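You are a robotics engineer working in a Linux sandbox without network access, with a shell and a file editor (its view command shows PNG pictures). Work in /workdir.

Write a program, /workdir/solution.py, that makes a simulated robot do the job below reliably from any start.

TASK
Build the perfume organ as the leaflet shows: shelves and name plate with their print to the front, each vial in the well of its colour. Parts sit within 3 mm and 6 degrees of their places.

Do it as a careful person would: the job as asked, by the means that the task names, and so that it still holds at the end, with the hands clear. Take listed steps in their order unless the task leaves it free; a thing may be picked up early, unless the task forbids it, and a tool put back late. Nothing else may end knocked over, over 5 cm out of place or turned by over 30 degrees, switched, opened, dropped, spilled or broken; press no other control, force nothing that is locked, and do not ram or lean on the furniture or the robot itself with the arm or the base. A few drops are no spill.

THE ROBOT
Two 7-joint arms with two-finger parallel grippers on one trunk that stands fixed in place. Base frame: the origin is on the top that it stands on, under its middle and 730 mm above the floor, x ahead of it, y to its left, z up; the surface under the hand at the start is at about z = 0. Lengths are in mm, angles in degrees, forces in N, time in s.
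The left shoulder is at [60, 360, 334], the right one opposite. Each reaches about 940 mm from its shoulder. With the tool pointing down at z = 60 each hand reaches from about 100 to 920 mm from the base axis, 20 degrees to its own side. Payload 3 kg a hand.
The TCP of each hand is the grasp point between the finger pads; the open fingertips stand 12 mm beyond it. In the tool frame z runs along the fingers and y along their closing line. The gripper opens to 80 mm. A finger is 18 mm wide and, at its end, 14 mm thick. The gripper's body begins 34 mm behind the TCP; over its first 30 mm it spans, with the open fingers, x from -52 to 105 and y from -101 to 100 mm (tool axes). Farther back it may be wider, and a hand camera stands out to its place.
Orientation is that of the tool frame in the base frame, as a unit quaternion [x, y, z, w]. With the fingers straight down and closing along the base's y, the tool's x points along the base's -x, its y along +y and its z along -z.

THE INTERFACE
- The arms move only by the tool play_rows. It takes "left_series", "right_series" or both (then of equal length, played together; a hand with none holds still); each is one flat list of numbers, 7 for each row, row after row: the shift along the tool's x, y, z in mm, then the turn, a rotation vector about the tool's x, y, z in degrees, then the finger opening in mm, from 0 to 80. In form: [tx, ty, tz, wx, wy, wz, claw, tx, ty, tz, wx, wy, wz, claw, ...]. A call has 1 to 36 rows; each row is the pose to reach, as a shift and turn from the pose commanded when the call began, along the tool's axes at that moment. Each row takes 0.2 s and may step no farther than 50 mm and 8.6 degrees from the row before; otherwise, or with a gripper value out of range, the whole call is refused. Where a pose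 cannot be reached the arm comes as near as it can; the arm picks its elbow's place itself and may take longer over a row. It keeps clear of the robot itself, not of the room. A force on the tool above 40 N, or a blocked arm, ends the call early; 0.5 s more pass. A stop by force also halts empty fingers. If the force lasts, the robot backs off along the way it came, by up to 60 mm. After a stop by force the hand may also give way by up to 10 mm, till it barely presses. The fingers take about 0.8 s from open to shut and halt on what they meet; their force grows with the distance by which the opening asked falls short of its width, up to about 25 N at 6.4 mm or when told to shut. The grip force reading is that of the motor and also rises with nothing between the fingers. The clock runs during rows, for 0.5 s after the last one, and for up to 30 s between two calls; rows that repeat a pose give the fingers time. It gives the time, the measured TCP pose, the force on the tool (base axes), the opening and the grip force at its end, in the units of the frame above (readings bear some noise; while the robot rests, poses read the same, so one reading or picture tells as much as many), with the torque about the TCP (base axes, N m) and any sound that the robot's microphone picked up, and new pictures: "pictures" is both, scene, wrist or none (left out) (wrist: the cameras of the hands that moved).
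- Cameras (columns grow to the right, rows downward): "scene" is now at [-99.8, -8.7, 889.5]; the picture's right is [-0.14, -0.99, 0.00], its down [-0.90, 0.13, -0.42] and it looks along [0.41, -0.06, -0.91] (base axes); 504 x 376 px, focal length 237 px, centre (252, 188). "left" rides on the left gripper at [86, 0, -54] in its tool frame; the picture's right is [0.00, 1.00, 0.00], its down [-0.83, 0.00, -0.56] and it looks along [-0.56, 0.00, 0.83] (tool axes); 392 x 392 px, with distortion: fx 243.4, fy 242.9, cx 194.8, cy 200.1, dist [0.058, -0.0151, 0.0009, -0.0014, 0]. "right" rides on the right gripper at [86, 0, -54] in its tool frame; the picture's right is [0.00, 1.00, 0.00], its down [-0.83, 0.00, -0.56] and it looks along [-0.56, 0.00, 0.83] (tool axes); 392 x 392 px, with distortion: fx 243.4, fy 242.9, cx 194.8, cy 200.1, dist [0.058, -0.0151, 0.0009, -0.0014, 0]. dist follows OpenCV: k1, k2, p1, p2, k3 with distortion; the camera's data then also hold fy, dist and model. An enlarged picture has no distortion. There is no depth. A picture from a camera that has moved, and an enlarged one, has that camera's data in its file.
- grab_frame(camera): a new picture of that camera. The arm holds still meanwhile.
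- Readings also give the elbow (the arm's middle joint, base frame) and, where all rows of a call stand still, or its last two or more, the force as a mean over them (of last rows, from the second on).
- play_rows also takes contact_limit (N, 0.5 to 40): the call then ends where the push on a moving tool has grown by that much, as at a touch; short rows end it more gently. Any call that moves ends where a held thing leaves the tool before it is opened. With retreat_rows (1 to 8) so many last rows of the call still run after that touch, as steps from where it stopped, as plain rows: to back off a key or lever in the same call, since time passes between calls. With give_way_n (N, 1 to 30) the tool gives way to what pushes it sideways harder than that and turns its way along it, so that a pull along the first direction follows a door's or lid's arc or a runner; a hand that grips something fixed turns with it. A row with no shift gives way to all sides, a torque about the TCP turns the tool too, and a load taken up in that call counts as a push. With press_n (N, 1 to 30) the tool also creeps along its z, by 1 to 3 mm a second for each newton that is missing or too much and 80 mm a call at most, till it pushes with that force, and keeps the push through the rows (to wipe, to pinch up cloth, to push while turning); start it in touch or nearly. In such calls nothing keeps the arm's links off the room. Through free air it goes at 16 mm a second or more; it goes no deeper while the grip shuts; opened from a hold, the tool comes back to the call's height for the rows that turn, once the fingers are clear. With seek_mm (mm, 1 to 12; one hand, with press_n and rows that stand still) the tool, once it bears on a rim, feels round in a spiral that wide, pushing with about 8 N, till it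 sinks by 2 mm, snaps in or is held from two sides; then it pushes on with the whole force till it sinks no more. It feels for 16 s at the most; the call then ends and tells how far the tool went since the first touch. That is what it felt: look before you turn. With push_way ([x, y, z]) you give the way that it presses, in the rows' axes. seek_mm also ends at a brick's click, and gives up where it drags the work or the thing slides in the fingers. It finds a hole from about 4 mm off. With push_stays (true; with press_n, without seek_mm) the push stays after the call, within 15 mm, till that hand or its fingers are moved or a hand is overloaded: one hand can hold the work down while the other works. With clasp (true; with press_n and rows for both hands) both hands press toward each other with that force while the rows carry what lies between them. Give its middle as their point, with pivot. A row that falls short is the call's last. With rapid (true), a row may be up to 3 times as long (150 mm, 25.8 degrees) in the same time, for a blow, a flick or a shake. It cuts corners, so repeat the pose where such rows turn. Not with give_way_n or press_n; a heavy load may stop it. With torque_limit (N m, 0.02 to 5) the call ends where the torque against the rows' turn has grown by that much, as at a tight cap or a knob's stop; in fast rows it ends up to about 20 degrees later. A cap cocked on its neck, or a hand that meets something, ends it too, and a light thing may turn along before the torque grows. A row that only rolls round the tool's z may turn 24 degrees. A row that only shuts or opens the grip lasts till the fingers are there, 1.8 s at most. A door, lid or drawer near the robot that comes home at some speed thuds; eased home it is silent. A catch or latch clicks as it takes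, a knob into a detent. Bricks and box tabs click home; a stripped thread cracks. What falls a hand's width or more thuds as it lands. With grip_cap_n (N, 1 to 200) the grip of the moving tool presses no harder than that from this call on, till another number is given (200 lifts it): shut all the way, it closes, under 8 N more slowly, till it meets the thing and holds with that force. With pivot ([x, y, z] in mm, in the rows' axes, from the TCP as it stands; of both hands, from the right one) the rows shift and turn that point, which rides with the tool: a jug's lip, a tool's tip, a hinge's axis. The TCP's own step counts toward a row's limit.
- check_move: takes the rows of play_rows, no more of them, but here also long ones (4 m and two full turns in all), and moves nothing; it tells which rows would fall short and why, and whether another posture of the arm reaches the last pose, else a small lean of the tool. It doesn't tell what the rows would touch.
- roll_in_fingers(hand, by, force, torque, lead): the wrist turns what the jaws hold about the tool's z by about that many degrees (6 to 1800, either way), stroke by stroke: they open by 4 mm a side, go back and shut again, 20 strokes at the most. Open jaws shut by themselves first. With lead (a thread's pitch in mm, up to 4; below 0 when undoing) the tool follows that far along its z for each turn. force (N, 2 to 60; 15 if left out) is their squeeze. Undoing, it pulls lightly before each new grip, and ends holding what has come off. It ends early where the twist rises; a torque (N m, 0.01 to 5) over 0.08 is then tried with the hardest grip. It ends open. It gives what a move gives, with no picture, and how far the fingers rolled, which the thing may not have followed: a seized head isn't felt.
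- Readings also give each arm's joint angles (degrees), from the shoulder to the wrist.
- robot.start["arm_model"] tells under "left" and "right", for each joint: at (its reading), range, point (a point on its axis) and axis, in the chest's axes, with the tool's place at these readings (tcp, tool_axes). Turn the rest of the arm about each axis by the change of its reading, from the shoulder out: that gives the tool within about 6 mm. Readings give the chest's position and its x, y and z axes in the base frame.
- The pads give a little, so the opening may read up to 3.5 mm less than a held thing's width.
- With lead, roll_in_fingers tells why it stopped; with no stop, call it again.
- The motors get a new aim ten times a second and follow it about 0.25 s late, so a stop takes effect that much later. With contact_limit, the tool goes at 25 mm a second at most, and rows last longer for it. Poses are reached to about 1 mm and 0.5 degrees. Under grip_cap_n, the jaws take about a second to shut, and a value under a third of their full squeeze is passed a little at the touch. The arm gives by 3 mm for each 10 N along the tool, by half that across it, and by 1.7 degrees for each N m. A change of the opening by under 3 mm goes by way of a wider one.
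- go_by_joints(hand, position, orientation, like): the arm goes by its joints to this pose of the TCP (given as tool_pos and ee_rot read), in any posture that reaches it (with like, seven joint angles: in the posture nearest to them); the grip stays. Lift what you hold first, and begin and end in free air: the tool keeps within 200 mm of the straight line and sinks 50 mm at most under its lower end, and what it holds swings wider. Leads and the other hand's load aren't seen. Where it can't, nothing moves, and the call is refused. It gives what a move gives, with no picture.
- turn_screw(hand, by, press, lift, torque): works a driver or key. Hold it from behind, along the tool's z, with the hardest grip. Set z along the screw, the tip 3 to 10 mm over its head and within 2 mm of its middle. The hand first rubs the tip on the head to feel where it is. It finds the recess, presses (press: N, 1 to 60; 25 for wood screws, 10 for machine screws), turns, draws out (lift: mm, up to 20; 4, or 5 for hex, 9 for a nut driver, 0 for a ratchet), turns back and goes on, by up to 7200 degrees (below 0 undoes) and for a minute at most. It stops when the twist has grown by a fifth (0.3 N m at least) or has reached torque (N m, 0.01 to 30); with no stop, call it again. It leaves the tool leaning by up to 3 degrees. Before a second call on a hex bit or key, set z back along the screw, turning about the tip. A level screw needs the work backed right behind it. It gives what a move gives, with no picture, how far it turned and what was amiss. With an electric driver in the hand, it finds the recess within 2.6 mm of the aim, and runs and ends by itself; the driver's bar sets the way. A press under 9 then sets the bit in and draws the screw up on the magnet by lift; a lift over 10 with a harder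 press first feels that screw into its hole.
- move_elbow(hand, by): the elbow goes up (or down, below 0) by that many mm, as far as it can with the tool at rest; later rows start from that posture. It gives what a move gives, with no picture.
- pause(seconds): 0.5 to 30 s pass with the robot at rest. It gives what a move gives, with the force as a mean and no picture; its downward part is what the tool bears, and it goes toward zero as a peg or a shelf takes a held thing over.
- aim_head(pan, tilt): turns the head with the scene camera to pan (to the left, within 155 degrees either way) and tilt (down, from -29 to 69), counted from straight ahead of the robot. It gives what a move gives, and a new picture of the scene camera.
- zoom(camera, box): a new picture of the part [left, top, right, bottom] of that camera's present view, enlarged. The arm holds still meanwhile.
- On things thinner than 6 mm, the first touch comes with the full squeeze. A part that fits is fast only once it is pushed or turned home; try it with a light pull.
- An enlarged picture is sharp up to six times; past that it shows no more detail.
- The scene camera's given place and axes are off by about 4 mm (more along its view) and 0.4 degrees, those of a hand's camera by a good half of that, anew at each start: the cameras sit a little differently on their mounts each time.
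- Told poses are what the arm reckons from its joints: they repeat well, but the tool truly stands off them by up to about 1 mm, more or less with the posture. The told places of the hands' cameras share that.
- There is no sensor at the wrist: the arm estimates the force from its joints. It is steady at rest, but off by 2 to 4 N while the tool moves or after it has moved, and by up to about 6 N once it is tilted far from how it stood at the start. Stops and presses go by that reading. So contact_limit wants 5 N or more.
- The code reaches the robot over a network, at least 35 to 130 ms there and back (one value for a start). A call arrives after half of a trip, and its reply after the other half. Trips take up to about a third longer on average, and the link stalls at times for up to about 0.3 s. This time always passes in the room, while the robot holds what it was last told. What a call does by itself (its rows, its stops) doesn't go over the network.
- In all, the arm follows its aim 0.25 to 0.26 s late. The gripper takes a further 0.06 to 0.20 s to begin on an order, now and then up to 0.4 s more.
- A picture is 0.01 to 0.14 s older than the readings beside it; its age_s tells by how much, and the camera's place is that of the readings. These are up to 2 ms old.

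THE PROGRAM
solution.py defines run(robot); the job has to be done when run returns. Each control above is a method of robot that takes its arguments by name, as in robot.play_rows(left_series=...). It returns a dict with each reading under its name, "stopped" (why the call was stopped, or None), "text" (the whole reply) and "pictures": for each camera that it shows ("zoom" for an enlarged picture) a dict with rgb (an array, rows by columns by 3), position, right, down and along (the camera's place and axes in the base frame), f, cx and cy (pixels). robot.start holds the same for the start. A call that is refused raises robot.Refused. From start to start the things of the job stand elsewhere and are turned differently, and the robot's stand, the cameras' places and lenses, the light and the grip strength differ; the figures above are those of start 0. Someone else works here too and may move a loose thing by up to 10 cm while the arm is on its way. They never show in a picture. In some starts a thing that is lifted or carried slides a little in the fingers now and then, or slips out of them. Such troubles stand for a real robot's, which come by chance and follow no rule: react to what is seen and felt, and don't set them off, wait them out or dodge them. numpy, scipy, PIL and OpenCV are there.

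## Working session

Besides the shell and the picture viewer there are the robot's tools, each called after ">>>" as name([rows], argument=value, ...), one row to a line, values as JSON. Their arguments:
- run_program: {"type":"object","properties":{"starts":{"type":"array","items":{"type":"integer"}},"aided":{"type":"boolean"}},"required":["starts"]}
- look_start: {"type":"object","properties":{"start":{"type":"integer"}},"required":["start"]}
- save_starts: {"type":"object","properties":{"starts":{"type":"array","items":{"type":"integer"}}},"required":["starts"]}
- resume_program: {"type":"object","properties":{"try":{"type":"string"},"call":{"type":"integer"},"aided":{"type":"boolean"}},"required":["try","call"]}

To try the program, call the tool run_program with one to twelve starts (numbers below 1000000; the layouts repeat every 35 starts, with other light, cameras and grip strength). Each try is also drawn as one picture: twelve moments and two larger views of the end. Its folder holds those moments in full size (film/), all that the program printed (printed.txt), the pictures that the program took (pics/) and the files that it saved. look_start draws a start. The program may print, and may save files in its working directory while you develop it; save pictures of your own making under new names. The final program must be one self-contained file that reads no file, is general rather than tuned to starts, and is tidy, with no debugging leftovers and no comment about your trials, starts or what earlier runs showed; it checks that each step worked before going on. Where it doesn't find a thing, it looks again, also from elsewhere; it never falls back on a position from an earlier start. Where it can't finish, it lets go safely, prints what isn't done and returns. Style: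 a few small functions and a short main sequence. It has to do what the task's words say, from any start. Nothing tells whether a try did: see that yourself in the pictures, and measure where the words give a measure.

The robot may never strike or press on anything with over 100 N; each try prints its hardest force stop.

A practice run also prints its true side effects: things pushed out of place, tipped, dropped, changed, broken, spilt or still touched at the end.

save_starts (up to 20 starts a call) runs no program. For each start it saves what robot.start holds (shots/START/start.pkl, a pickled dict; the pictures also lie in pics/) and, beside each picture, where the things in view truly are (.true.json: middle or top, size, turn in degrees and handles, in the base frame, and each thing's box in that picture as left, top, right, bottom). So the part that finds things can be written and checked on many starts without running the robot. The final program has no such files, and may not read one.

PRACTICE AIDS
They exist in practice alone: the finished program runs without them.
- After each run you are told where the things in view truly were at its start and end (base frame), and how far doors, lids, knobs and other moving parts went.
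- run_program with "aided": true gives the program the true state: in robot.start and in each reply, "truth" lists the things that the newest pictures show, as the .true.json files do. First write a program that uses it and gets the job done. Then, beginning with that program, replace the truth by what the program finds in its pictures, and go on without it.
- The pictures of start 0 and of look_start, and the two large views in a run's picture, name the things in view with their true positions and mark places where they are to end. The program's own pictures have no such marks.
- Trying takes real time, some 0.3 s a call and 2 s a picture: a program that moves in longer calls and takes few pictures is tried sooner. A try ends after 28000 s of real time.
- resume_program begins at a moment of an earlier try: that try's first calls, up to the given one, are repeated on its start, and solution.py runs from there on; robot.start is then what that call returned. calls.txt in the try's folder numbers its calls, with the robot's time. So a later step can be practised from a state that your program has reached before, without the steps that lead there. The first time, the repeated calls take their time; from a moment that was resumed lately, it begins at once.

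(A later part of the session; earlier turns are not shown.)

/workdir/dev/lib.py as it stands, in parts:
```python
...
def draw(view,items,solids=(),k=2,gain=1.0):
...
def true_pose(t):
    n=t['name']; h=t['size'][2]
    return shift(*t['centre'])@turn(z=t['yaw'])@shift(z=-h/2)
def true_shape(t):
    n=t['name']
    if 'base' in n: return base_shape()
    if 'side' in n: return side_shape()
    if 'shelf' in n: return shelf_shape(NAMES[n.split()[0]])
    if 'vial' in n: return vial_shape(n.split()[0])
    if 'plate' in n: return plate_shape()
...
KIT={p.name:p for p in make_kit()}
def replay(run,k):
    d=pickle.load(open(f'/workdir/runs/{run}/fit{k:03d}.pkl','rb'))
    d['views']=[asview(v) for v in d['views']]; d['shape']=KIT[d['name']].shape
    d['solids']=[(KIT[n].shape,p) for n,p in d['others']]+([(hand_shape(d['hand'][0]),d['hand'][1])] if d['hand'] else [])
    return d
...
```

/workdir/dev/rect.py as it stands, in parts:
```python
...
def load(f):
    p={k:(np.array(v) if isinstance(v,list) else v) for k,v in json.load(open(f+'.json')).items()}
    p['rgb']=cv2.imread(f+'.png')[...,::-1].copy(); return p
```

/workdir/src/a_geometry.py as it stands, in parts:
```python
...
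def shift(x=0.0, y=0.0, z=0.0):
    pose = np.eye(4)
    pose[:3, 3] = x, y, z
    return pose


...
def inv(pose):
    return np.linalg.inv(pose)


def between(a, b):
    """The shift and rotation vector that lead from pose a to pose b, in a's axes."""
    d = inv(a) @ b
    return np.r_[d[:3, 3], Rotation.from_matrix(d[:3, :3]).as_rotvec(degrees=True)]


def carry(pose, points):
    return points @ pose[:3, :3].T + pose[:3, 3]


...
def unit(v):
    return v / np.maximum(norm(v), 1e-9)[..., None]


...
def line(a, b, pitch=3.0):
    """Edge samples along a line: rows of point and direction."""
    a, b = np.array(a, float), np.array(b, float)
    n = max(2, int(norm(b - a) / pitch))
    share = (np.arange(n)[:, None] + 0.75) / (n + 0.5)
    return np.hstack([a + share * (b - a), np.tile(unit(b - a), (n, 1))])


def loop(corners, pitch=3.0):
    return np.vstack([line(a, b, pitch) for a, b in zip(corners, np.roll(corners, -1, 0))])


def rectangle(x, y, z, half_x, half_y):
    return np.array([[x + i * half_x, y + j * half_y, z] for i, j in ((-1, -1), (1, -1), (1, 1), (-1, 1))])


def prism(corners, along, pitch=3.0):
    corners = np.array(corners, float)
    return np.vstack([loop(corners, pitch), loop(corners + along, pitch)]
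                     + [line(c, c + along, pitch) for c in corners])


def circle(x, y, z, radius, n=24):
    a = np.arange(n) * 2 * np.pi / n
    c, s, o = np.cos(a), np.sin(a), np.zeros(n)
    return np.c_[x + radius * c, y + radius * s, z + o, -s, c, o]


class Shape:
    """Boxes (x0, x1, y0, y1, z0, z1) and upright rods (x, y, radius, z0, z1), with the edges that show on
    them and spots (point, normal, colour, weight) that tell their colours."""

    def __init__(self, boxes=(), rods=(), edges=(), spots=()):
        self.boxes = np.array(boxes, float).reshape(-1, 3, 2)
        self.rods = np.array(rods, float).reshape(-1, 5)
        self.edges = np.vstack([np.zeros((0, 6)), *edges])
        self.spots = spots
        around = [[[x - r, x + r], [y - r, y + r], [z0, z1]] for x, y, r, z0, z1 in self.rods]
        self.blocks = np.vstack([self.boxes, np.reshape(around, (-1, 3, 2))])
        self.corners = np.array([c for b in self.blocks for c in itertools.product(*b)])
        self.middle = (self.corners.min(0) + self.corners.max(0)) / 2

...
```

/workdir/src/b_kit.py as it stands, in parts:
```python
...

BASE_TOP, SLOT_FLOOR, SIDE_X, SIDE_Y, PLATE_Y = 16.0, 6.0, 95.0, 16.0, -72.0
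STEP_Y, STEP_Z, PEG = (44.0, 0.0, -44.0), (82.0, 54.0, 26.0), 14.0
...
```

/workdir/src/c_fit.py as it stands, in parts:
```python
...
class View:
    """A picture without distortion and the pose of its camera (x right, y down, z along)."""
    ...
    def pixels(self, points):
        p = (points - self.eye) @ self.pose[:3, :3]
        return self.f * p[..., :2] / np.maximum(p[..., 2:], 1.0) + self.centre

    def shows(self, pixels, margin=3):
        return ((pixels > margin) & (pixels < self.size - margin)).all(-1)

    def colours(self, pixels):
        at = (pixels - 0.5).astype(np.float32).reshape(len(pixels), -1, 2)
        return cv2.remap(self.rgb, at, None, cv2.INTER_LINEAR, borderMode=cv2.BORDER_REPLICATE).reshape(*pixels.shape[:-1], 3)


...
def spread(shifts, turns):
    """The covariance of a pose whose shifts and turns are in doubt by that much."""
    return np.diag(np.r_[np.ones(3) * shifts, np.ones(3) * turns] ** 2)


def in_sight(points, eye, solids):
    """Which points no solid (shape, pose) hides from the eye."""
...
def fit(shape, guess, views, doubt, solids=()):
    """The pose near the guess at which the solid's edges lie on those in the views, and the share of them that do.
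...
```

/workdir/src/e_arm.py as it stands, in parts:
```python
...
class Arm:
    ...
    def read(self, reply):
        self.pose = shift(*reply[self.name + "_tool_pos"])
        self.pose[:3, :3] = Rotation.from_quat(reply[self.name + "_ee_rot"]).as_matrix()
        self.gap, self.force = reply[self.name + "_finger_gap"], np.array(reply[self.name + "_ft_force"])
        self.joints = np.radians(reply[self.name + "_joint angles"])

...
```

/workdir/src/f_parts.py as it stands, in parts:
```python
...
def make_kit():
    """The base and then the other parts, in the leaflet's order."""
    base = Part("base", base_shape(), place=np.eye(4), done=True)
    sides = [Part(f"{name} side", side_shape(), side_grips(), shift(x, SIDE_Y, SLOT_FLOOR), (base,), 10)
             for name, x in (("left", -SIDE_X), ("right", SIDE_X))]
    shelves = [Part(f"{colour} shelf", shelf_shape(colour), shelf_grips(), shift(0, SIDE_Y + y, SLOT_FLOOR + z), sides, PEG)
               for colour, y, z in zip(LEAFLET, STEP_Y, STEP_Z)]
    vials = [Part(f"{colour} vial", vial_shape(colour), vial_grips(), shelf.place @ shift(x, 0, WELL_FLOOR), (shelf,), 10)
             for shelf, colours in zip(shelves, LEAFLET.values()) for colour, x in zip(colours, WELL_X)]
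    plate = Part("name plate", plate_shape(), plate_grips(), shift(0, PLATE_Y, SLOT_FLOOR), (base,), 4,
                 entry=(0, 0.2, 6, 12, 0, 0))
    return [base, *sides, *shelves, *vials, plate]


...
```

View /workdir/dev/m.png

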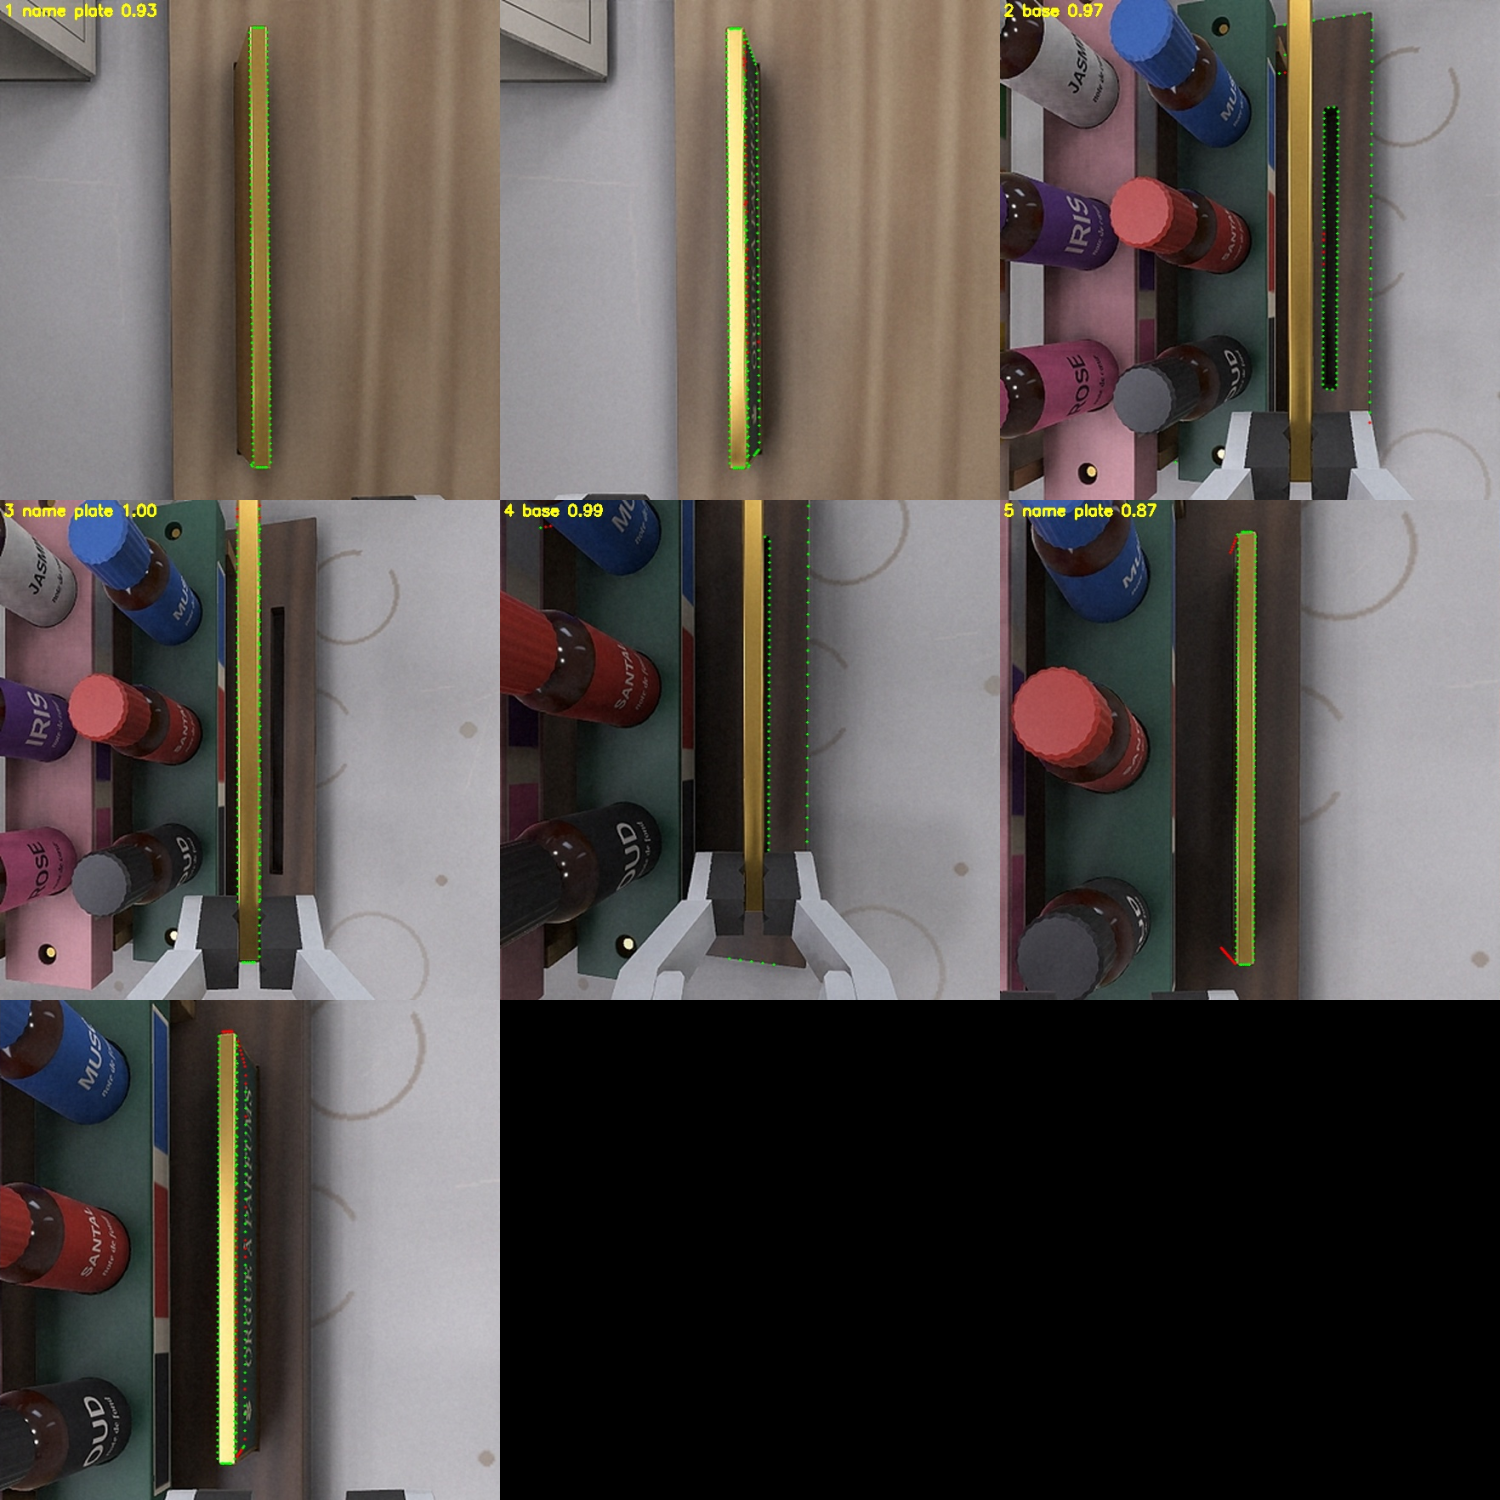

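```bash
cd /workdir/dev; python3 - <<'E'
from lib import *
d=replay('020_start0',5); base=dict(d['others'])['base']; place=base@KIT['name plate'].place
for doubt in (spread(4,(1.5,1.5,3)),spread(3,(5,1.5,2)),spread(2,(8,1,1))):
    p,s=fit(d['shape'],place,d['views'],doubt,d['solids']); print(s,between(place,p),between(place@shift(z=17),p@shift(z=17)))
ims=[draw(v,[(d['shape'],p)],d['solids'],k=3) for v in d['views']]
cv2.imwrite('m.png',np.vstack([np.rot90(i)[450:750] for i in ims])[...,::-1])
E
grep -o '"name": "name plate[^}]*}' /workdir/runs/020_start0/pics/*.true.json | tail -3; ls /workdir/runs/020_start0/ /workdir/runs/020_start0/film; tail -5 /workdir/runs/020_start0/printed.txt
```

```text
0.9156327543424317 [-0.02 -0.34  1.59 -0.44  0.31 -0.06] [ 0.08 -0.22  1.59 -0.44  0.31 -0.06]
0.9156327543424317 [-0.02 -0.35  1.59 -0.45  0.31 -0.06] [ 0.08 -0.22  1.59 -0.45  0.31 -0.06]
0.9156327543424317 [-0.01 -0.35  1.58 -0.45  0.3  -0.06] [ 0.07 -0.22  1.58 -0.45  0.3  -0.06]
/workdir/runs/020_start0/:
calls.txt
film
film.png
fit001.jpg
fit001.pkl
fit002.jpg
fit002.pkl
fit003.jpg
fit003.pkl
fit004.jpg
fit004.pkl
fit005.jpg
fit005.pkl
log.txt
pics
printed.txt
solution.py

/workdir/runs/020_start0/film:
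00_493s.png
01_493s.png
02_493s.png
03_520s.png
04_520s.png
05_520s.png
06_520s.png
07_520s.png
08_520s.png
09_544s.png
10_544s.png
11_544s.pnggrep: /workdir/runs/020_start0/pics/*.true.json: No such file or directory
```

View /workdir/dev/m.png

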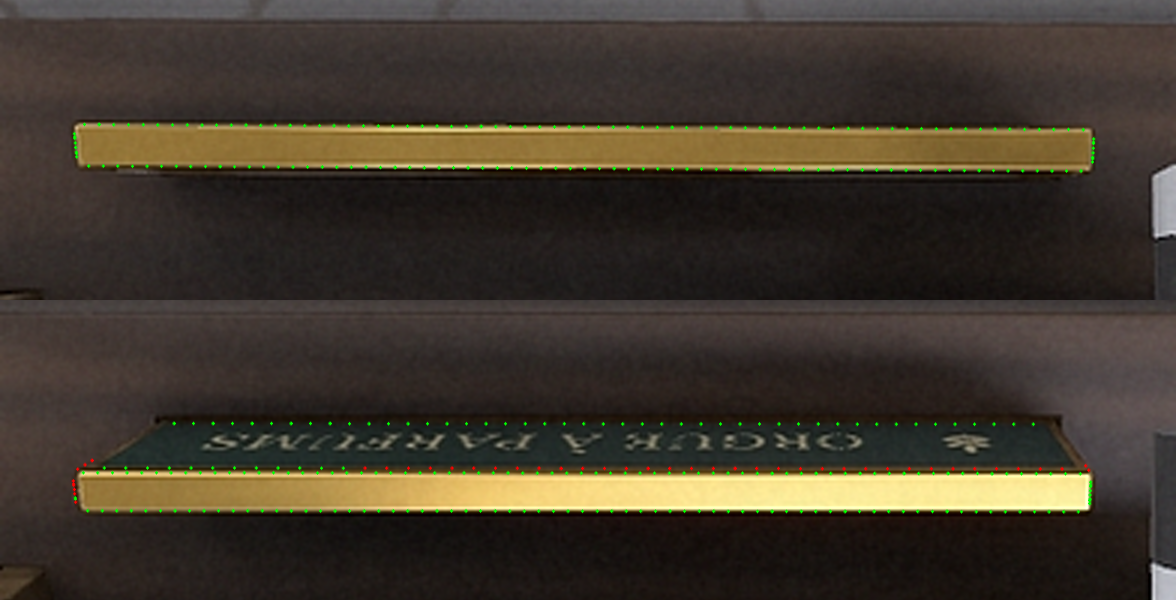

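```bash
cd /workdir/dev; python3 - <<'E'
from lib import *
ims=[]
for k in (2,3):
    d=replay('020_start0',k); v=d['views'][0]; base=d['result'][0] if k==2 else dict(d['others'])['base']
    print(carry(inv(base),v.eye))
    # rectify the back wall of the slot
    X,Z=np.meshgrid(np.arange(-75,75,.125),np.arange(20,-4,-.125))
    im=np.clip(v.colours(v.pixels(carry(base,np.dstack([X,X*0+PLATE_Y+3.45,Z]))))*4,0,255).astype(np.uint8)
    for z in range(-4,20,2): cv2.line(im,(0,int((20-z)*8)),(14 if z%10 else 30,int((20-z)*8)),(0,255,255))
    ims.append(im)
cv2.imwrite('m.png',np.vstack(ims)[...,::-1])
E
```

```text
[-25.77 -96.57 208.3 ]
[-25.77 -96.67 208.4 ]
```

View /workdir/dev/m.png

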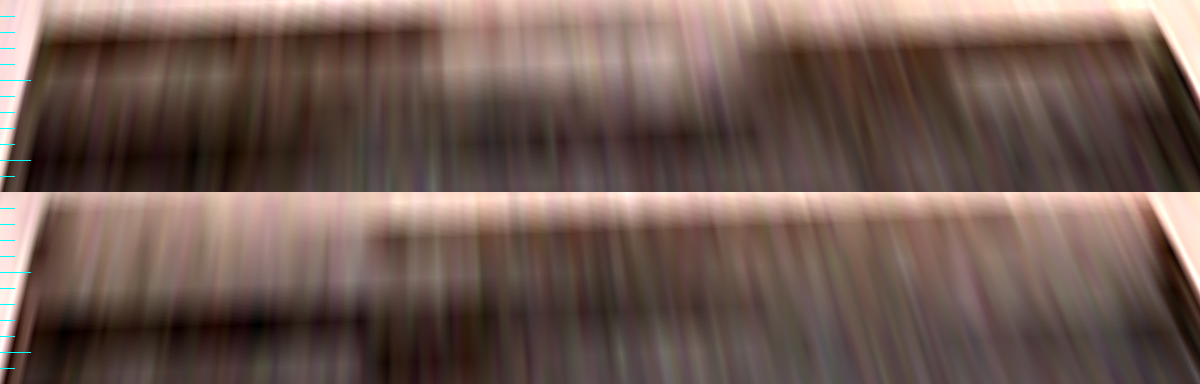

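View /workdir/runs/020_start0/film.png

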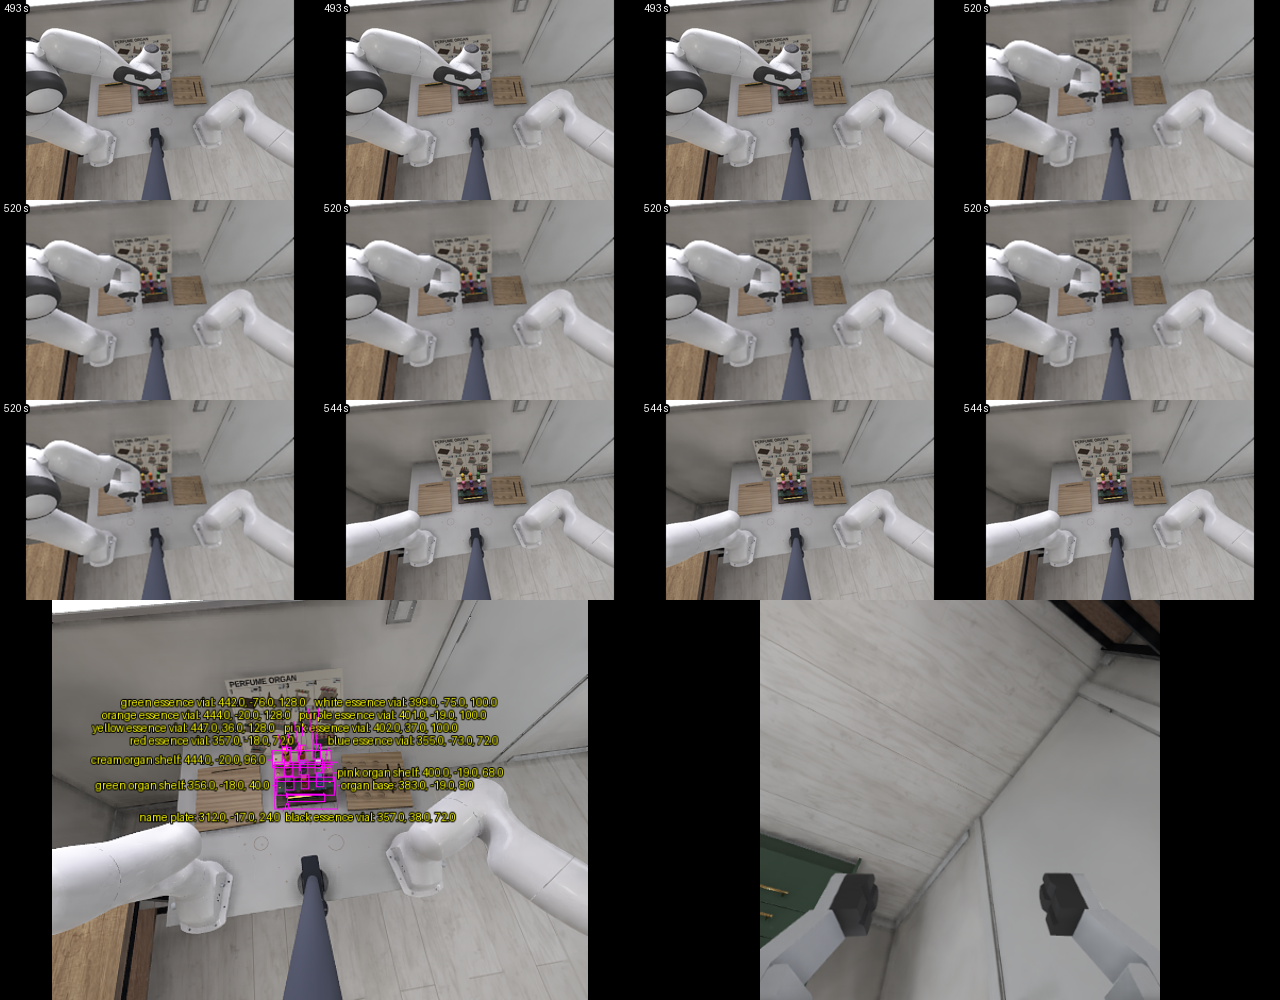

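```bash
cd /workdir; sed -i 's/^BASE_TOP, SLOT_FLOOR, SIDE_X, SIDE_Y, PLATE_Y = 16.0, 6.0, 95.0, 16.0, -72.0/BASE_TOP, SLOT_FLOOR, SIDE_X, SIDE_Y, PLATE_Y, PLATE_FLOOR = 16.0, 6.0, 95.0, 16.0, -72.0, 7.0/' src/b_kit.py; sed -i 's/shift(0, PLATE_Y, SLOT_FLOOR)/shift(0, PLATE_Y, PLATE_FLOOR)/; s/entry=(0, 0.2, 6, 12/entry=(0, 0.2, 5, 12/' src/f_parts.py; cat runs/010_start3/solution.py | tail -30; cd dev; python3 - <<'E'
from lib import *
S=pickle.load(open('/workdir/runs/010_start3/S.pkl','rb')); print(S.keys()); 
for p in S['survey']: print({k:(v.shape if hasattr(v,'shape') and v.ndim>1 else v) for k,v in p.items()})
rows=[]
for s in (3,5,6):
    S=pickle.load(open(f'/workdir/runs/010_start{s}/S.pkl','rb'))
    rows.append(np.hstack([p['rgb'] for p in S['survey']]))
cv2.imwrite('m.png',np.vstack(rows)[...,::-1])
E
```

```text
        if e<1: out.append((np.degrees(np.minimum(q-c.lo,c.hi-q).min()),np.degrees(q)))
    return max(out,key=lambda o:o[0])[1]
def jump(h,p,rot):
    q=best(h,p,rot); robot=A[h].r
    try:
        d=robot.go_by_joints(hand=h,position=[float(x) for x in p],orientation=list(rot.as_quat()),like=list(q))
        A[h].take(d); print(h,p,np.round(q),'->',d['clock'],A[h].p,A[h].q,d['stopped']); return True
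    except robot.Refused as e: print(h,p,'refused',e)
def brief(d): return '\n'.join(l for l in d['text'].split('\n') if not l.startswith(('left_','right_','chest','head')))
import builtins
def run(robot):
    global print
    print=lambda *a,**k: None
    setup(robot); S={'truth':robot.start['truth']}
    for h,s in(('left',1),('right',-1)):
        jump(h,[220,800*s,420],down(60*s))
    S['scene']=robot.aim_head(pan=0,tilt=63)['pictures']['scene']
    v=S['scene']
    S['survey']=[zoom_at(robot,'scene',v,[330,y,20],80) for y in(230,-230)]
    b=[t for t in S['truth'] if t['name']=='organ base'][0]
    for h,s in(('left',1),('right',-1))[:1]:
        a=A[h]
        jump(h,[400,300*s,330],down(0))
        jump(h,[b['centre'][0]+10,b['centre'][1],170],down(0))
        S[h]=[]
        for g in(76,16):
            d=a.go(g=g,hold=3,pictures='wrist')
            S[h].append(dict(d['pictures'][h],tcp=a.p,quat=a.R.as_quat(),gap=a.gap))
        S[h].append(dict(robot.zoom(camera=h,box=[115,232,275,392])['pictures']['zoom'],tcp=a.p,quat=a.R.as_quat(),gap=a.gap))
    pickle.dump(S,open('S.pkl','wb'))
dict_keys(['truth', 'scene', 'survey', 'left'])
{'position': array([-96.4,  -0.1, 892.1]), 'right': array([-0., -1.,  0.]), 'down': array([-0.89,  0.  , -0.45]), 'along': array([ 0.45, -0.  , -0.89]), 'f': 796.1, 'cx': 440.9, 'cy': 175.4, 'age_s': 0.102, 'rgb': (376, 504, 3)}
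{'position': array([-96.4,  -0.1, 892.1]), 'right': array([-0., -1.,  0.]), 'down': array([-0.89,  0.  , -0.45]), 'along': array([ 0.45, -0.  , -0.89]), 'f': 796.1, 'cx': 63.7, 'cy': 175.4, 'age_s': 0.108, 'rgb': (376, 504, 3)}
```

View /workdir/dev/m.png

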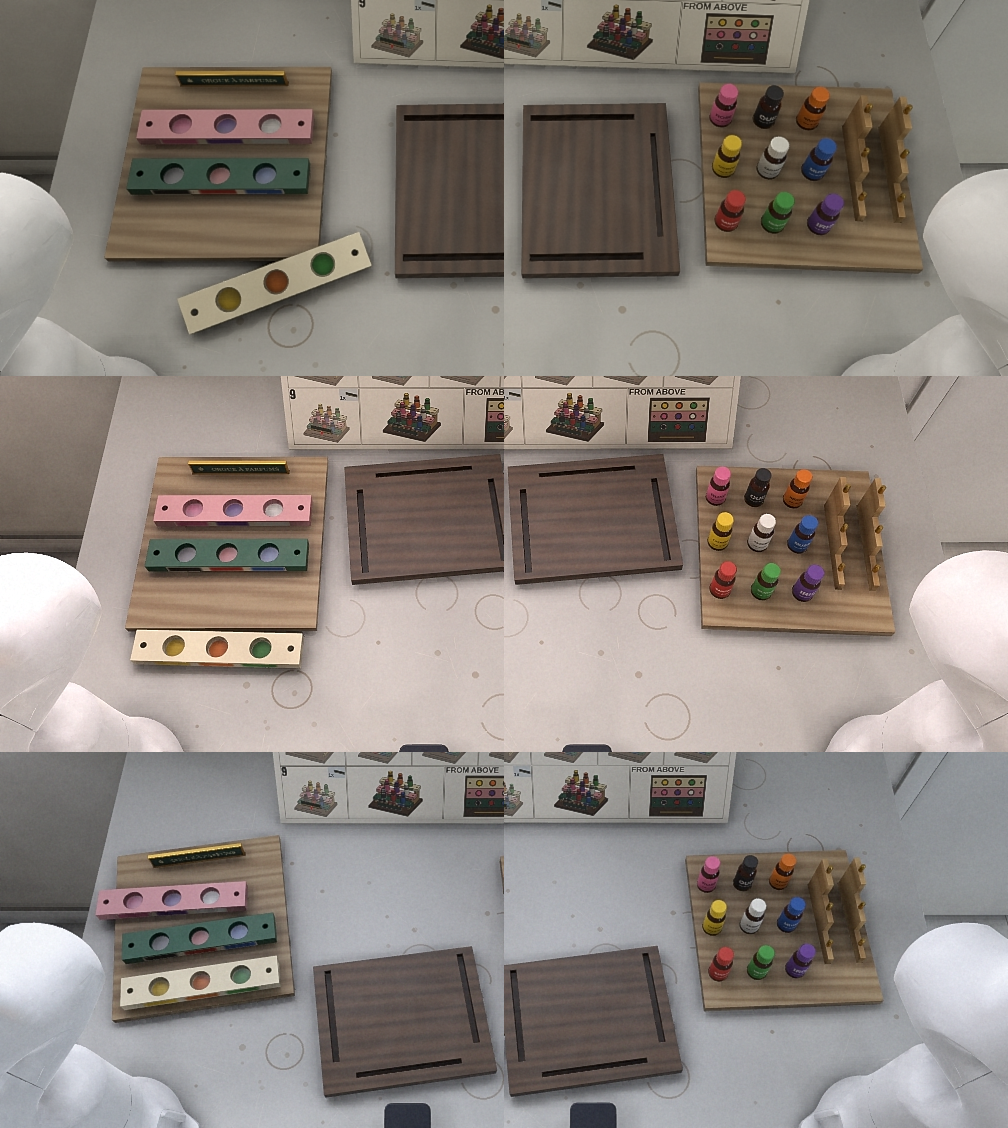

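```bash
cd /workdir; python3 - <<'E'
import json,glob
for s in range(20):
    T=json.load(open(glob.glob(f'shots/{s}/pics/*scene.true.json')[0]))['things']
    b=[t for t in T if 'base' in t['name']]
    print(s,[(t['name'][:5],[int(c) for c in t['centre']],int(t['yaw']),t['tilt'],[int(z) for z in t['foot_top_z']]) for t in b+[t for t in T if 'shelf' in t['name'] and (t['tilt']>0 or abs(t['yaw']+90)>20)]])
E
cd dev; python3 - <<'E'
from lib import *
for s in (3,5,6,8,10):
    S=pickle.load(open(f'/workdir/runs/010_start{s}/S.pkl','rb')); a,b=map(View,S['survey'])
    P=np.array([[x,y,0] for x in range(150,500,10) for y in range(-50,50,10)],float)
    print(s,a.colours(a.pixels(P)).mean(0),b.colours(b.pixels(P)).mean(0),View(S['scene']).colours(View(S['scene']).pixels(P)).mean(0))
E
```

```text
0 [('organ', [382, -19, 8], -92, 0, [0, 16])]
1 [('organ', [375, -14, 8], -91, 0, [0, 16]), ('cream', [246, 306, 20], 92, 0, [12, 28])]
2 [('organ', [390, -15, 8], -90, 0, [0, 16]), ('cream', [180, 84, 8], 75, 0, [0, 16])]
3 [('organ', [339, -41, 8], 1, 0, [0, 16]), ('cream', [214, 185, 16], -68, 23, [0, 31])]
4 [('organ', [380, -10, 8], -90, 0, [0, 16]), ('cream', [199, 213, 17], -149, 5, [0, 33])]
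5 [('organ', [414, -9, 8], 95, 0, [0, 16])]
6 [('organ', [211, 8, 8], -82, 0, [0, 16])]
7 [('organ', [321, -7, 8], 83, 0, [0, 16]), ('cream', [224, 281, 16], -81, 11, [0, 32])]
8 [('organ', [317, -22, 8], -167, 0, [0, 16]), ('green', [335, 215, 20], 90, 0, [12, 28])]
9 [('organ', [380, -10, 8], -90, 0, [0, 16]), ('green', [303, 230, 20], 98, 0, [12, 28]), ('pink ', [406, 289, 20], 76, 0, [12, 28])]
10 [('organ', [388, 6, 8], -83, 0, [0, 16]), ('pink ', [430, 318, 20], 81, 0, [12, 28]), ('cream', [209, 373, 17], 118, 6, [0, 33])]
11 [('organ', [313, 2, 8], 1, 0, [0, 16]), ('cream', [218, 342, 17], -140, 6, [0, 35])]
12 [('organ', [416, -28, 8], -85, 0, [0, 16]), ('cream', [206, 327, 16], -67, 8, [0, 33])]
13 [('organ', [407, -1, 8], -94, 0, [0, 16]), ('pink ', [408, 264, 20], 90, 0, [12, 28])]
14 [('organ', [398, 3, 8], -87, 0, [0, 16]), ('green', [235, 344, 19], -148, 6, [0, 38]), ('cream', [185, 92, 15], -124, 5, [0, 29])]
15 [('organ', [351, -14, 8], 21, 0, [0, 16]), ('cream', [194, 272, 14], 74, 17, [0, 28])]
16 [('organ', [338, -16, 8], 174, 0, [0, 16]), ('cream', [245, 348, 20], 109, 0, [12, 28])]
17 [('organ', [301, -27, 8], 80, 0, [0, 16]), ('cream', [273, 299, 20], 82, 0, [12, 28])]
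18 [('organ', [327, 9, 8], 84, 0, [0, 16]), ('cream', [216, 310, 18], -49, 6, [0, 35])]
19 [('organ', [405, -9, 8], -92, 0, [0, 16]), ('pink ', [419, 275, 20], 82, 0, [12, 28]), ('cream', [206, 197, 8], 89, 0, [0, 16])]
3 [95.84 87.27 79.2 ] [100.48  91.52  83.11] [96.26 87.79 79.74]
5 [151.45 135.31 128.78] [151.77 135.58 129.03] [148.73 132.82 126.56]
6 [129.07 124.58 125.37] [129.08 124.66 125.33] [121.74 117.56 118.34]
8 [124.6  106.63  94.98] [129.44 110.68  98.72] [121.44 103.79  92.56]
10 [131.78 121.08 111.03] [132.04 121.36 111.22] [120.96 111.3  102.02]
```

```bash
cd /workdir; python3 - <<'E'
def sub(f,a,b):
    s=open(f).read(); assert a in s,(f,a); open(f,'w').write(s.replace(a,b))
sub('src/a_geometry.py','''them and spots (point, normal, colour, weight) that tell their colours."""''','''them and spots (point, normal, colour) that tell their colours."""''')
sub('src/a_geometry.py','''        self.spots = spots
''','''        self.spots = np.vstack([np.zeros((0, 7)), *spots])
''')
E
cat > src/b_kit.py <<'E'


# ---------------------------------------------------------------- the kit
# A part's frame: the origin under its middle, x to the right as seen from the front, y to the back, z up.

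BASE_TOP, SLOT_FLOOR, SIDE_X, SIDE_Y, PLATE_Y, PLATE_FLOOR = 16.0, 6.0, 95.0, 16.0, -72.0, 7.0
STEP_Y, STEP_Z, PEG = (44.0, 0.0, -44.0), (82.0, 54.0, 26.0), 14.0
SHELF_TOP, WELL_X, WELL_FLOOR = 16.0, (-56.0, 0.0, 56.0), 6.0
VIAL_TOP, PLATE_TOP, TRAY_TOP = 68.0, 34.0, 12.0
LEAFLET = {"cream": ("yellow", "orange", "green"), "rose": ("pink", "purple", "white"),
           "teal": ("black", "red", "blue")}
COLOURS = {k: (0, 0, 0) for k in "table wood walnut slot cream rose teal gold enamel glass yellow orange green pink purple white black red blue".split()}
UP, FRONT, BACK = (0, 0, 1), (0, -1, 0), (0, 1, 0)


def patch(colour, normal, xs, ys, zs):
    return np.array([[*point, *normal, list(COLOURS).index(colour)] for point in itertools.product(xs, ys, zs)])


def belt(colour, radius, zs):
    return np.vstack([patch(colour, (x / radius, y / radius, 0), [x], [y], zs) for x, y in circle(0, 0, 0, radius, 8)[:, :2]])


def upright(x, y, z, half_x, half_z):
    return rectangle(x, z, y, half_x, half_z)[:, [0, 2, 1]]


def base_shape():
    slots = [rectangle(x, SIDE_Y, BASE_TOP, 4.5, 66.45) for x in (-SIDE_X, SIDE_X)]
    slots.append(rectangle(0, PLATE_Y, BASE_TOP, 70.45, 3.45))
    return Shape(boxes=[(-115, 115, -92, 92, 0, BASE_TOP)],
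                 edges=[prism(rectangle(0, 0, 0, 114.9, 91.9), (0, 0, BASE_TOP), 5.0), *map(loop, slots)],
                 spots=[patch("walnut", UP, (0, -108, -55, 55, 108), (0, -85, 85), [BASE_TOP]),
                        patch("slot", UP, (-SIDE_X, SIDE_X), (-40, 16, 72), [BASE_TOP]),
                        patch("slot", UP, (-60, -20, 20, 60), [PLATE_Y], [BASE_TOP])])


def side_shape():
    steps = list(zip(STEP_Y, STEP_Z))
    profile = [(-4, -66, 0), (-4, 66, 0)] + [(-4, y + d, z) for y, z in steps for d in (22, -22)]
    return Shape(boxes=[(-4, 4, y - 22, 66, 0, z) for y, z in steps],
                 rods=[(0, y, 3.5, z, z + PEG - 2.5) for y, z in steps], edges=[prism(profile, (8, 0, 0), 2.5)],
                 spots=[patch("wood", UP, [0], (y - 14, y + 14), [z]) for y, z in steps]
                 + [patch("wood", (x / 4, 0, 0), [x], [y], (15, z - 5)) for y, z in steps for x in (-4, 4)]
                 + [patch("gold", UP, [0], [y], [z + 8]) for y, z in steps])


def shelf_shape(colour):
    rims = [circle(x, 0, SHELF_TOP, 14.3) for x in WELL_X] + [circle(x, 0, SHELF_TOP, 4.25, 12) for x in (-95, 95)]
    prints = [loop(upright(x, -21, 7.85, 22.1, 5.1), 4.0) for x in WELL_X]
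    wells = list(zip(WELL_X, LEAFLET[colour]))
    return Shape(boxes=[(-108, 108, -21, 21, 0.5, SHELF_TOP)],
                 edges=[prism(rectangle(0, 0, 0.5, 108, 21), (0, 0, SHELF_TOP - 0.5), 4.0), *rims, *prints],
                 spots=[patch(colour, UP, (28, -28, -80, 80, -103, 103), (-14, 14), [SHELF_TOP]),
                        patch(colour, BACK, WELL_X, [21], [8])]
                 + [patch(hue, FRONT, [x], [-21], [8]) for x, hue in wells]
                 + [patch(hue, UP, [x], [0], [SHELF_TOP - 5]) for x, hue in wells])


def vial_shape(colour):
    rings = ((1.2, 13.35), (9, 13.7), (43, 13.7), (52.2, 10.55), (67, 10.55), (VIAL_TOP, 9.5))
    return Shape(rods=[(0, 0, 13.7, 1, 44), (0, 0, 10.55, 52.2, 67)], edges=[circle(0, 0, z, r, 32) for z, r in rings],
                 spots=[patch(colour, UP, (-4.5, 4.5), (-4.5, 4.5), [VIAL_TOP]), belt(colour, 10.55, [60]),
                        belt(colour, 13.7, [36]), belt("glass", 13.0, [46.5])])


def plate_shape():
    ends = [line((x, -2, PLATE_TOP), (x, 2, PLATE_TOP), 0.6) for x in (-69.8, 69.8)]
    xs = (0, -64, -43, -21, 21, 43, 64)
    return Shape(boxes=[(-70, 70, -3, 3, 0, PLATE_TOP)],
                 edges=[prism(rectangle(0, 0, 0, 69.8, 2.75), (0, 0, PLATE_TOP), 2.0), *ends,
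                        loop(upright(0, -3, 22, 68.3, 10.7))],
                 spots=[patch("gold", UP, xs, [0], [PLATE_TOP]), patch("gold", BACK, xs, [3], [22]),
                        patch("enamel", FRONT, xs, [-3], (15, 28.5))])
E
cat > src/d_search.py <<'E'


# ---------------------------------------------------------------- searching the table for a part

FAR, NEAR, WIDE = 660, 40, 540


class Plan(View):
    """Pictures of the table from one place, redrawn at 1 mm a pixel as if the camera looked straight down."""

    def __init__(self, views):
        x, y, z = views[0].eye
        super().__init__(dict(rgb=np.full((FAR - NEAR, 2 * WIDE, 3), 170.0), position=(x, y, z), right=(0, -1, 0),
                              down=(-1, 0, 0), along=(0, 0, -1), f=z, cx=WIDE - y, cy=FAR - x))
        rows, columns = np.indices(self.rgb.shape[:2]) + 0.5
        for view in views:
            pixels = view.pixels(np.dstack([FAR - rows, WIDE - columns, 0 * rows]))
            shown = view.shows(pixels, 1)
            rgb = view.colours(pixels)[shown]
            grey = rgb[(np.ptp(rgb, axis=1) < 0.2 * rgb.max(1)) & (rgb.sum(1) > np.percentile(rgb.sum(1), 40))]
            self.rgb[shown] = rgb * 170 / np.median(grey, axis=0)
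        self.lab = cv2.cvtColor(np.clip(self.rgb / 255, 0, 1), cv2.COLOR_RGB2Lab)
E
cd dev; cat > t12.py <<'E'
from lib import *
import collections
STARTS=(3,4,5,6,8,10,12,14,15,19); out={}; C=collections.defaultdict(list)
for s in STARTS:
    S=pickle.load(open(f'/workdir/runs/010_start{s}/S.pkl','rb')); plan=Plan([View(p) for p in S['survey']])
    T=S['truth']; items=[]
    b=[t for t in T if 'base' in t['name']][0]
    p,sh=fit(base_shape(),true_pose(b),[plan],spread(4,(.3,.3,.7))); off=(p-true_pose(b))[:3,3]
    all_=[(true_shape(t),shift(*off)@true_pose(t)) for t in T]
    for t,(shape,g) in zip(T,all_):
        others=[a for a in all_ if a[1] is not g]
        p,sh=fit(shape,g,[plan],spread((2,2,1),(t['tilt']+.5,min(t['tilt'],6)+.5,1)),others); items.append((t['name'],shape,p))
        if sh<.6: print(s,t['name'],round(sh,2))
        pts=carry(p,shape.spots[:,:3]); n=shape.spots[:,3:6]@p[:3,:3].T; face=(n*unit(plan.eye-pts)).sum(1)
        k=(face>.3)&in_sight(pts+n*(shape.spots[:,5:6]*6),plan.eye,others)&(pts[:,2]>13-8*('shelf' in t['name']))
        px=plan.pixels(pts).astype(int)
        for sp,(u,v) in zip(shape.spots[k],px[k]):
            C[list(COLOURS)[int(sp[6])],t['name'].split()[-1] if 'shelf' not in t['name'] else t['name'][:5],'top' if sp[5] else 'side%d'%(sp[2] if 'vial' in t['name'] else 0)].append(plan.lab[v,u])
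    out[s]=[(n,p) for n,_,p in items]
    if s==4: cv2.imwrite('m.png',draw(plan,[(a,b) for _,a,b in items],k=1.5)[...,::-1])
pickle.dump(out,open('surveyed.pkl','wb'))
for k in sorted(C): print(k,len(C[k]),np.median(C[k],0).round(0),(np.subtract(*np.percentile(C[k],[84,16],axis=0))/2).round(0))
E
python3 t12.py
```

```text
('black', 'green', 'side0') 8 [ 5. -0.  2.] [0. 0. 1.]
('black', 'green', 'top') 10 [45.  1. -3.] [4. 0. 1.]
('black', 'vial', 'side36') 21 [8. 1. 0.] [1. 1. 1.]
('black', 'vial', 'side60') 21 [10.  2.  2.] [1. 1. 1.]
('black', 'vial', 'top') 40 [22.  1. -1.] [1. 1. 1.]
('blue', 'green', 'side0') 8 [ 15.   3. -18.] [2. 1. 2.]
('blue', 'green', 'top') 10 [ 50.   3. -18.] [3. 1. 1.]
('blue', 'vial', 'side36') 21 [ 22.   7. -28.] [4. 1. 4.]
('blue', 'vial', 'side60') 23 [ 27.   8. -31.] [3. 1. 3.]
('blue', 'vial', 'top') 40 [ 40.  11. -42.] [1. 1. 1.]
('cream', 'cream', 'side0') 4 [46. -1.  8.] [8. 1. 1.]
('cream', 'cream', 'top') 120 [82. -1. 11.] [4. 1. 1.]
('enamel', 'plate', 'side0') 140 [ 9. -3.  5.] [2. 1. 2.]
('glass', 'vial', 'side46') 188 [11.  7.  7.] [2. 3. 3.]
('gold', 'plate', 'top') 70 [69.  2. 42.] [6. 1. 2.]
('gold', 'side', 'top') 60 [32.  6. 31.] [6. 2. 3.]
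('green', 'cream', 'side0') 1 [ 24. -17.  15.] [0. 0. 0.]
('green', 'cream', 'top') 10 [ 37. -24.  19.] [4. 3. 3.]
('green', 'vial', 'side36') 20 [ 33. -25.  21.] [4. 2. 1.]
('green', 'vial', 'side60') 20 [ 36. -26.  23.] [2. 2. 1.]
('green', 'vial', 'top') 40 [ 57. -37.  30.] [2. 2. 1.]
('orange', 'cream', 'side0') 1 [27. 17. 26.] [0. 0. 0.]
('orange', 'cream', 'top') 10 [38. 22. 33.] [5. 2. 5.]
('orange', 'vial', 'side36') 21 [34. 22. 36.] [3. 1. 2.]
('orange', 'vial', 'side60') 21 [39. 26. 42.] [4. 1. 2.]
('orange', 'vial', 'top') 40 [55. 30. 47.] [2. 1. 1.]
('pink', 'pink ', 'side0') 8 [22. 21.  0.] [6. 4. 1.]
('pink', 'pink ', 'top') 10 [51. 24. -4.] [3. 2. 1.]
('pink', 'vial', 'side36') 21 [38. 34. -0.] [2. 2. 1.]
('pink', 'vial', 'side60') 21 [40. 35.  0.] [2. 2. 1.]
('pink', 'vial', 'top') 40 [55. 42. -4.] [2. 1. 1.]
('purple', 'pink ', 'side0') 8 [ 11.  13. -14.] [3. 2. 3.]
('purple', 'pink ', 'top') 10 [ 41.  12. -17.] [5. 2. 2.]
('purple', 'vial', 'side36') 23 [ 22.  20. -22.] [2. 2. 3.]
('purple', 'vial', 'side60') 24 [ 25.  21. -24.] [3. 1. 2.]
('purple', 'vial', 'top') 40 [ 38.  30. -36.] [1. 1. 2.]
('red', 'green', 'side0') 8 [17. 19. 14.] [2. 3. 2.]
('red', 'green', 'top') 10 [50. 14.  2.] [4. 1. 1.]
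('red', 'vial', 'side36') 20 [27. 34. 22.] [1. 2. 1.]
('red', 'vial', 'side60') 20 [30. 32. 20.] [2. 2. 2.]
('red', 'vial', 'top') 40 [46. 44. 25.] [2. 2. 1.]
('rose', 'pink ', 'side0') 6 [30. 11.  4.] [3. 2. 1.]
('rose', 'pink ', 'top') 120 [65. 19.  2.] [3. 1. 1.]
('slot', 'base', 'top') 93 [14.  1.  1.] [9. 1. 2.]
('teal', 'green', 'side0') 3 [ 18. -10.   5.] [0. 1. 0.]
('teal', 'green', 'top') 120 [ 39. -12.   2.] [3. 1. 1.]
('walnut', 'base', 'top') 140 [36.  4.  5.] [3. 1. 1.]
('white', 'pink ', 'side0') 8 [36.  0.  3.] [8. 1. 1.]
('white', 'pink ', 'top') 10 [66.  1. -0.] [5. 1. 1.]
('white', 'vial', 'side36') 20 [55. -0.  3.] [4. 1. 2.]
('white', 'vial', 'side60') 20 [60.  0.  4.] [3. 1. 2.]
('white', 'vial', 'top') 40 [87. -1.  0.] [2. 0. 1.]
('wood', 'side', 'side0') 95 [25.  5. 15.] [8. 1. 3.]
('wood', 'side', 'top') 120 [52.  6. 24.] [7. 1. 2.]
('yellow', 'cream', 'side0') 1 [39. -0. 33.] [0. 0. 0.]
('yellow', 'cream', 'top') 10 [50.  0. 44.] [5. 1. 3.]
('yellow', 'vial', 'side36') 21 [50.  1. 47.] [3. 1. 3.]
('yellow', 'vial', 'side60') 21 [52.  1. 50.] [2. 1. 3.]
('yellow', 'vial', 'top') 40 [76. -2. 62.] [2. 1. 3.]
```

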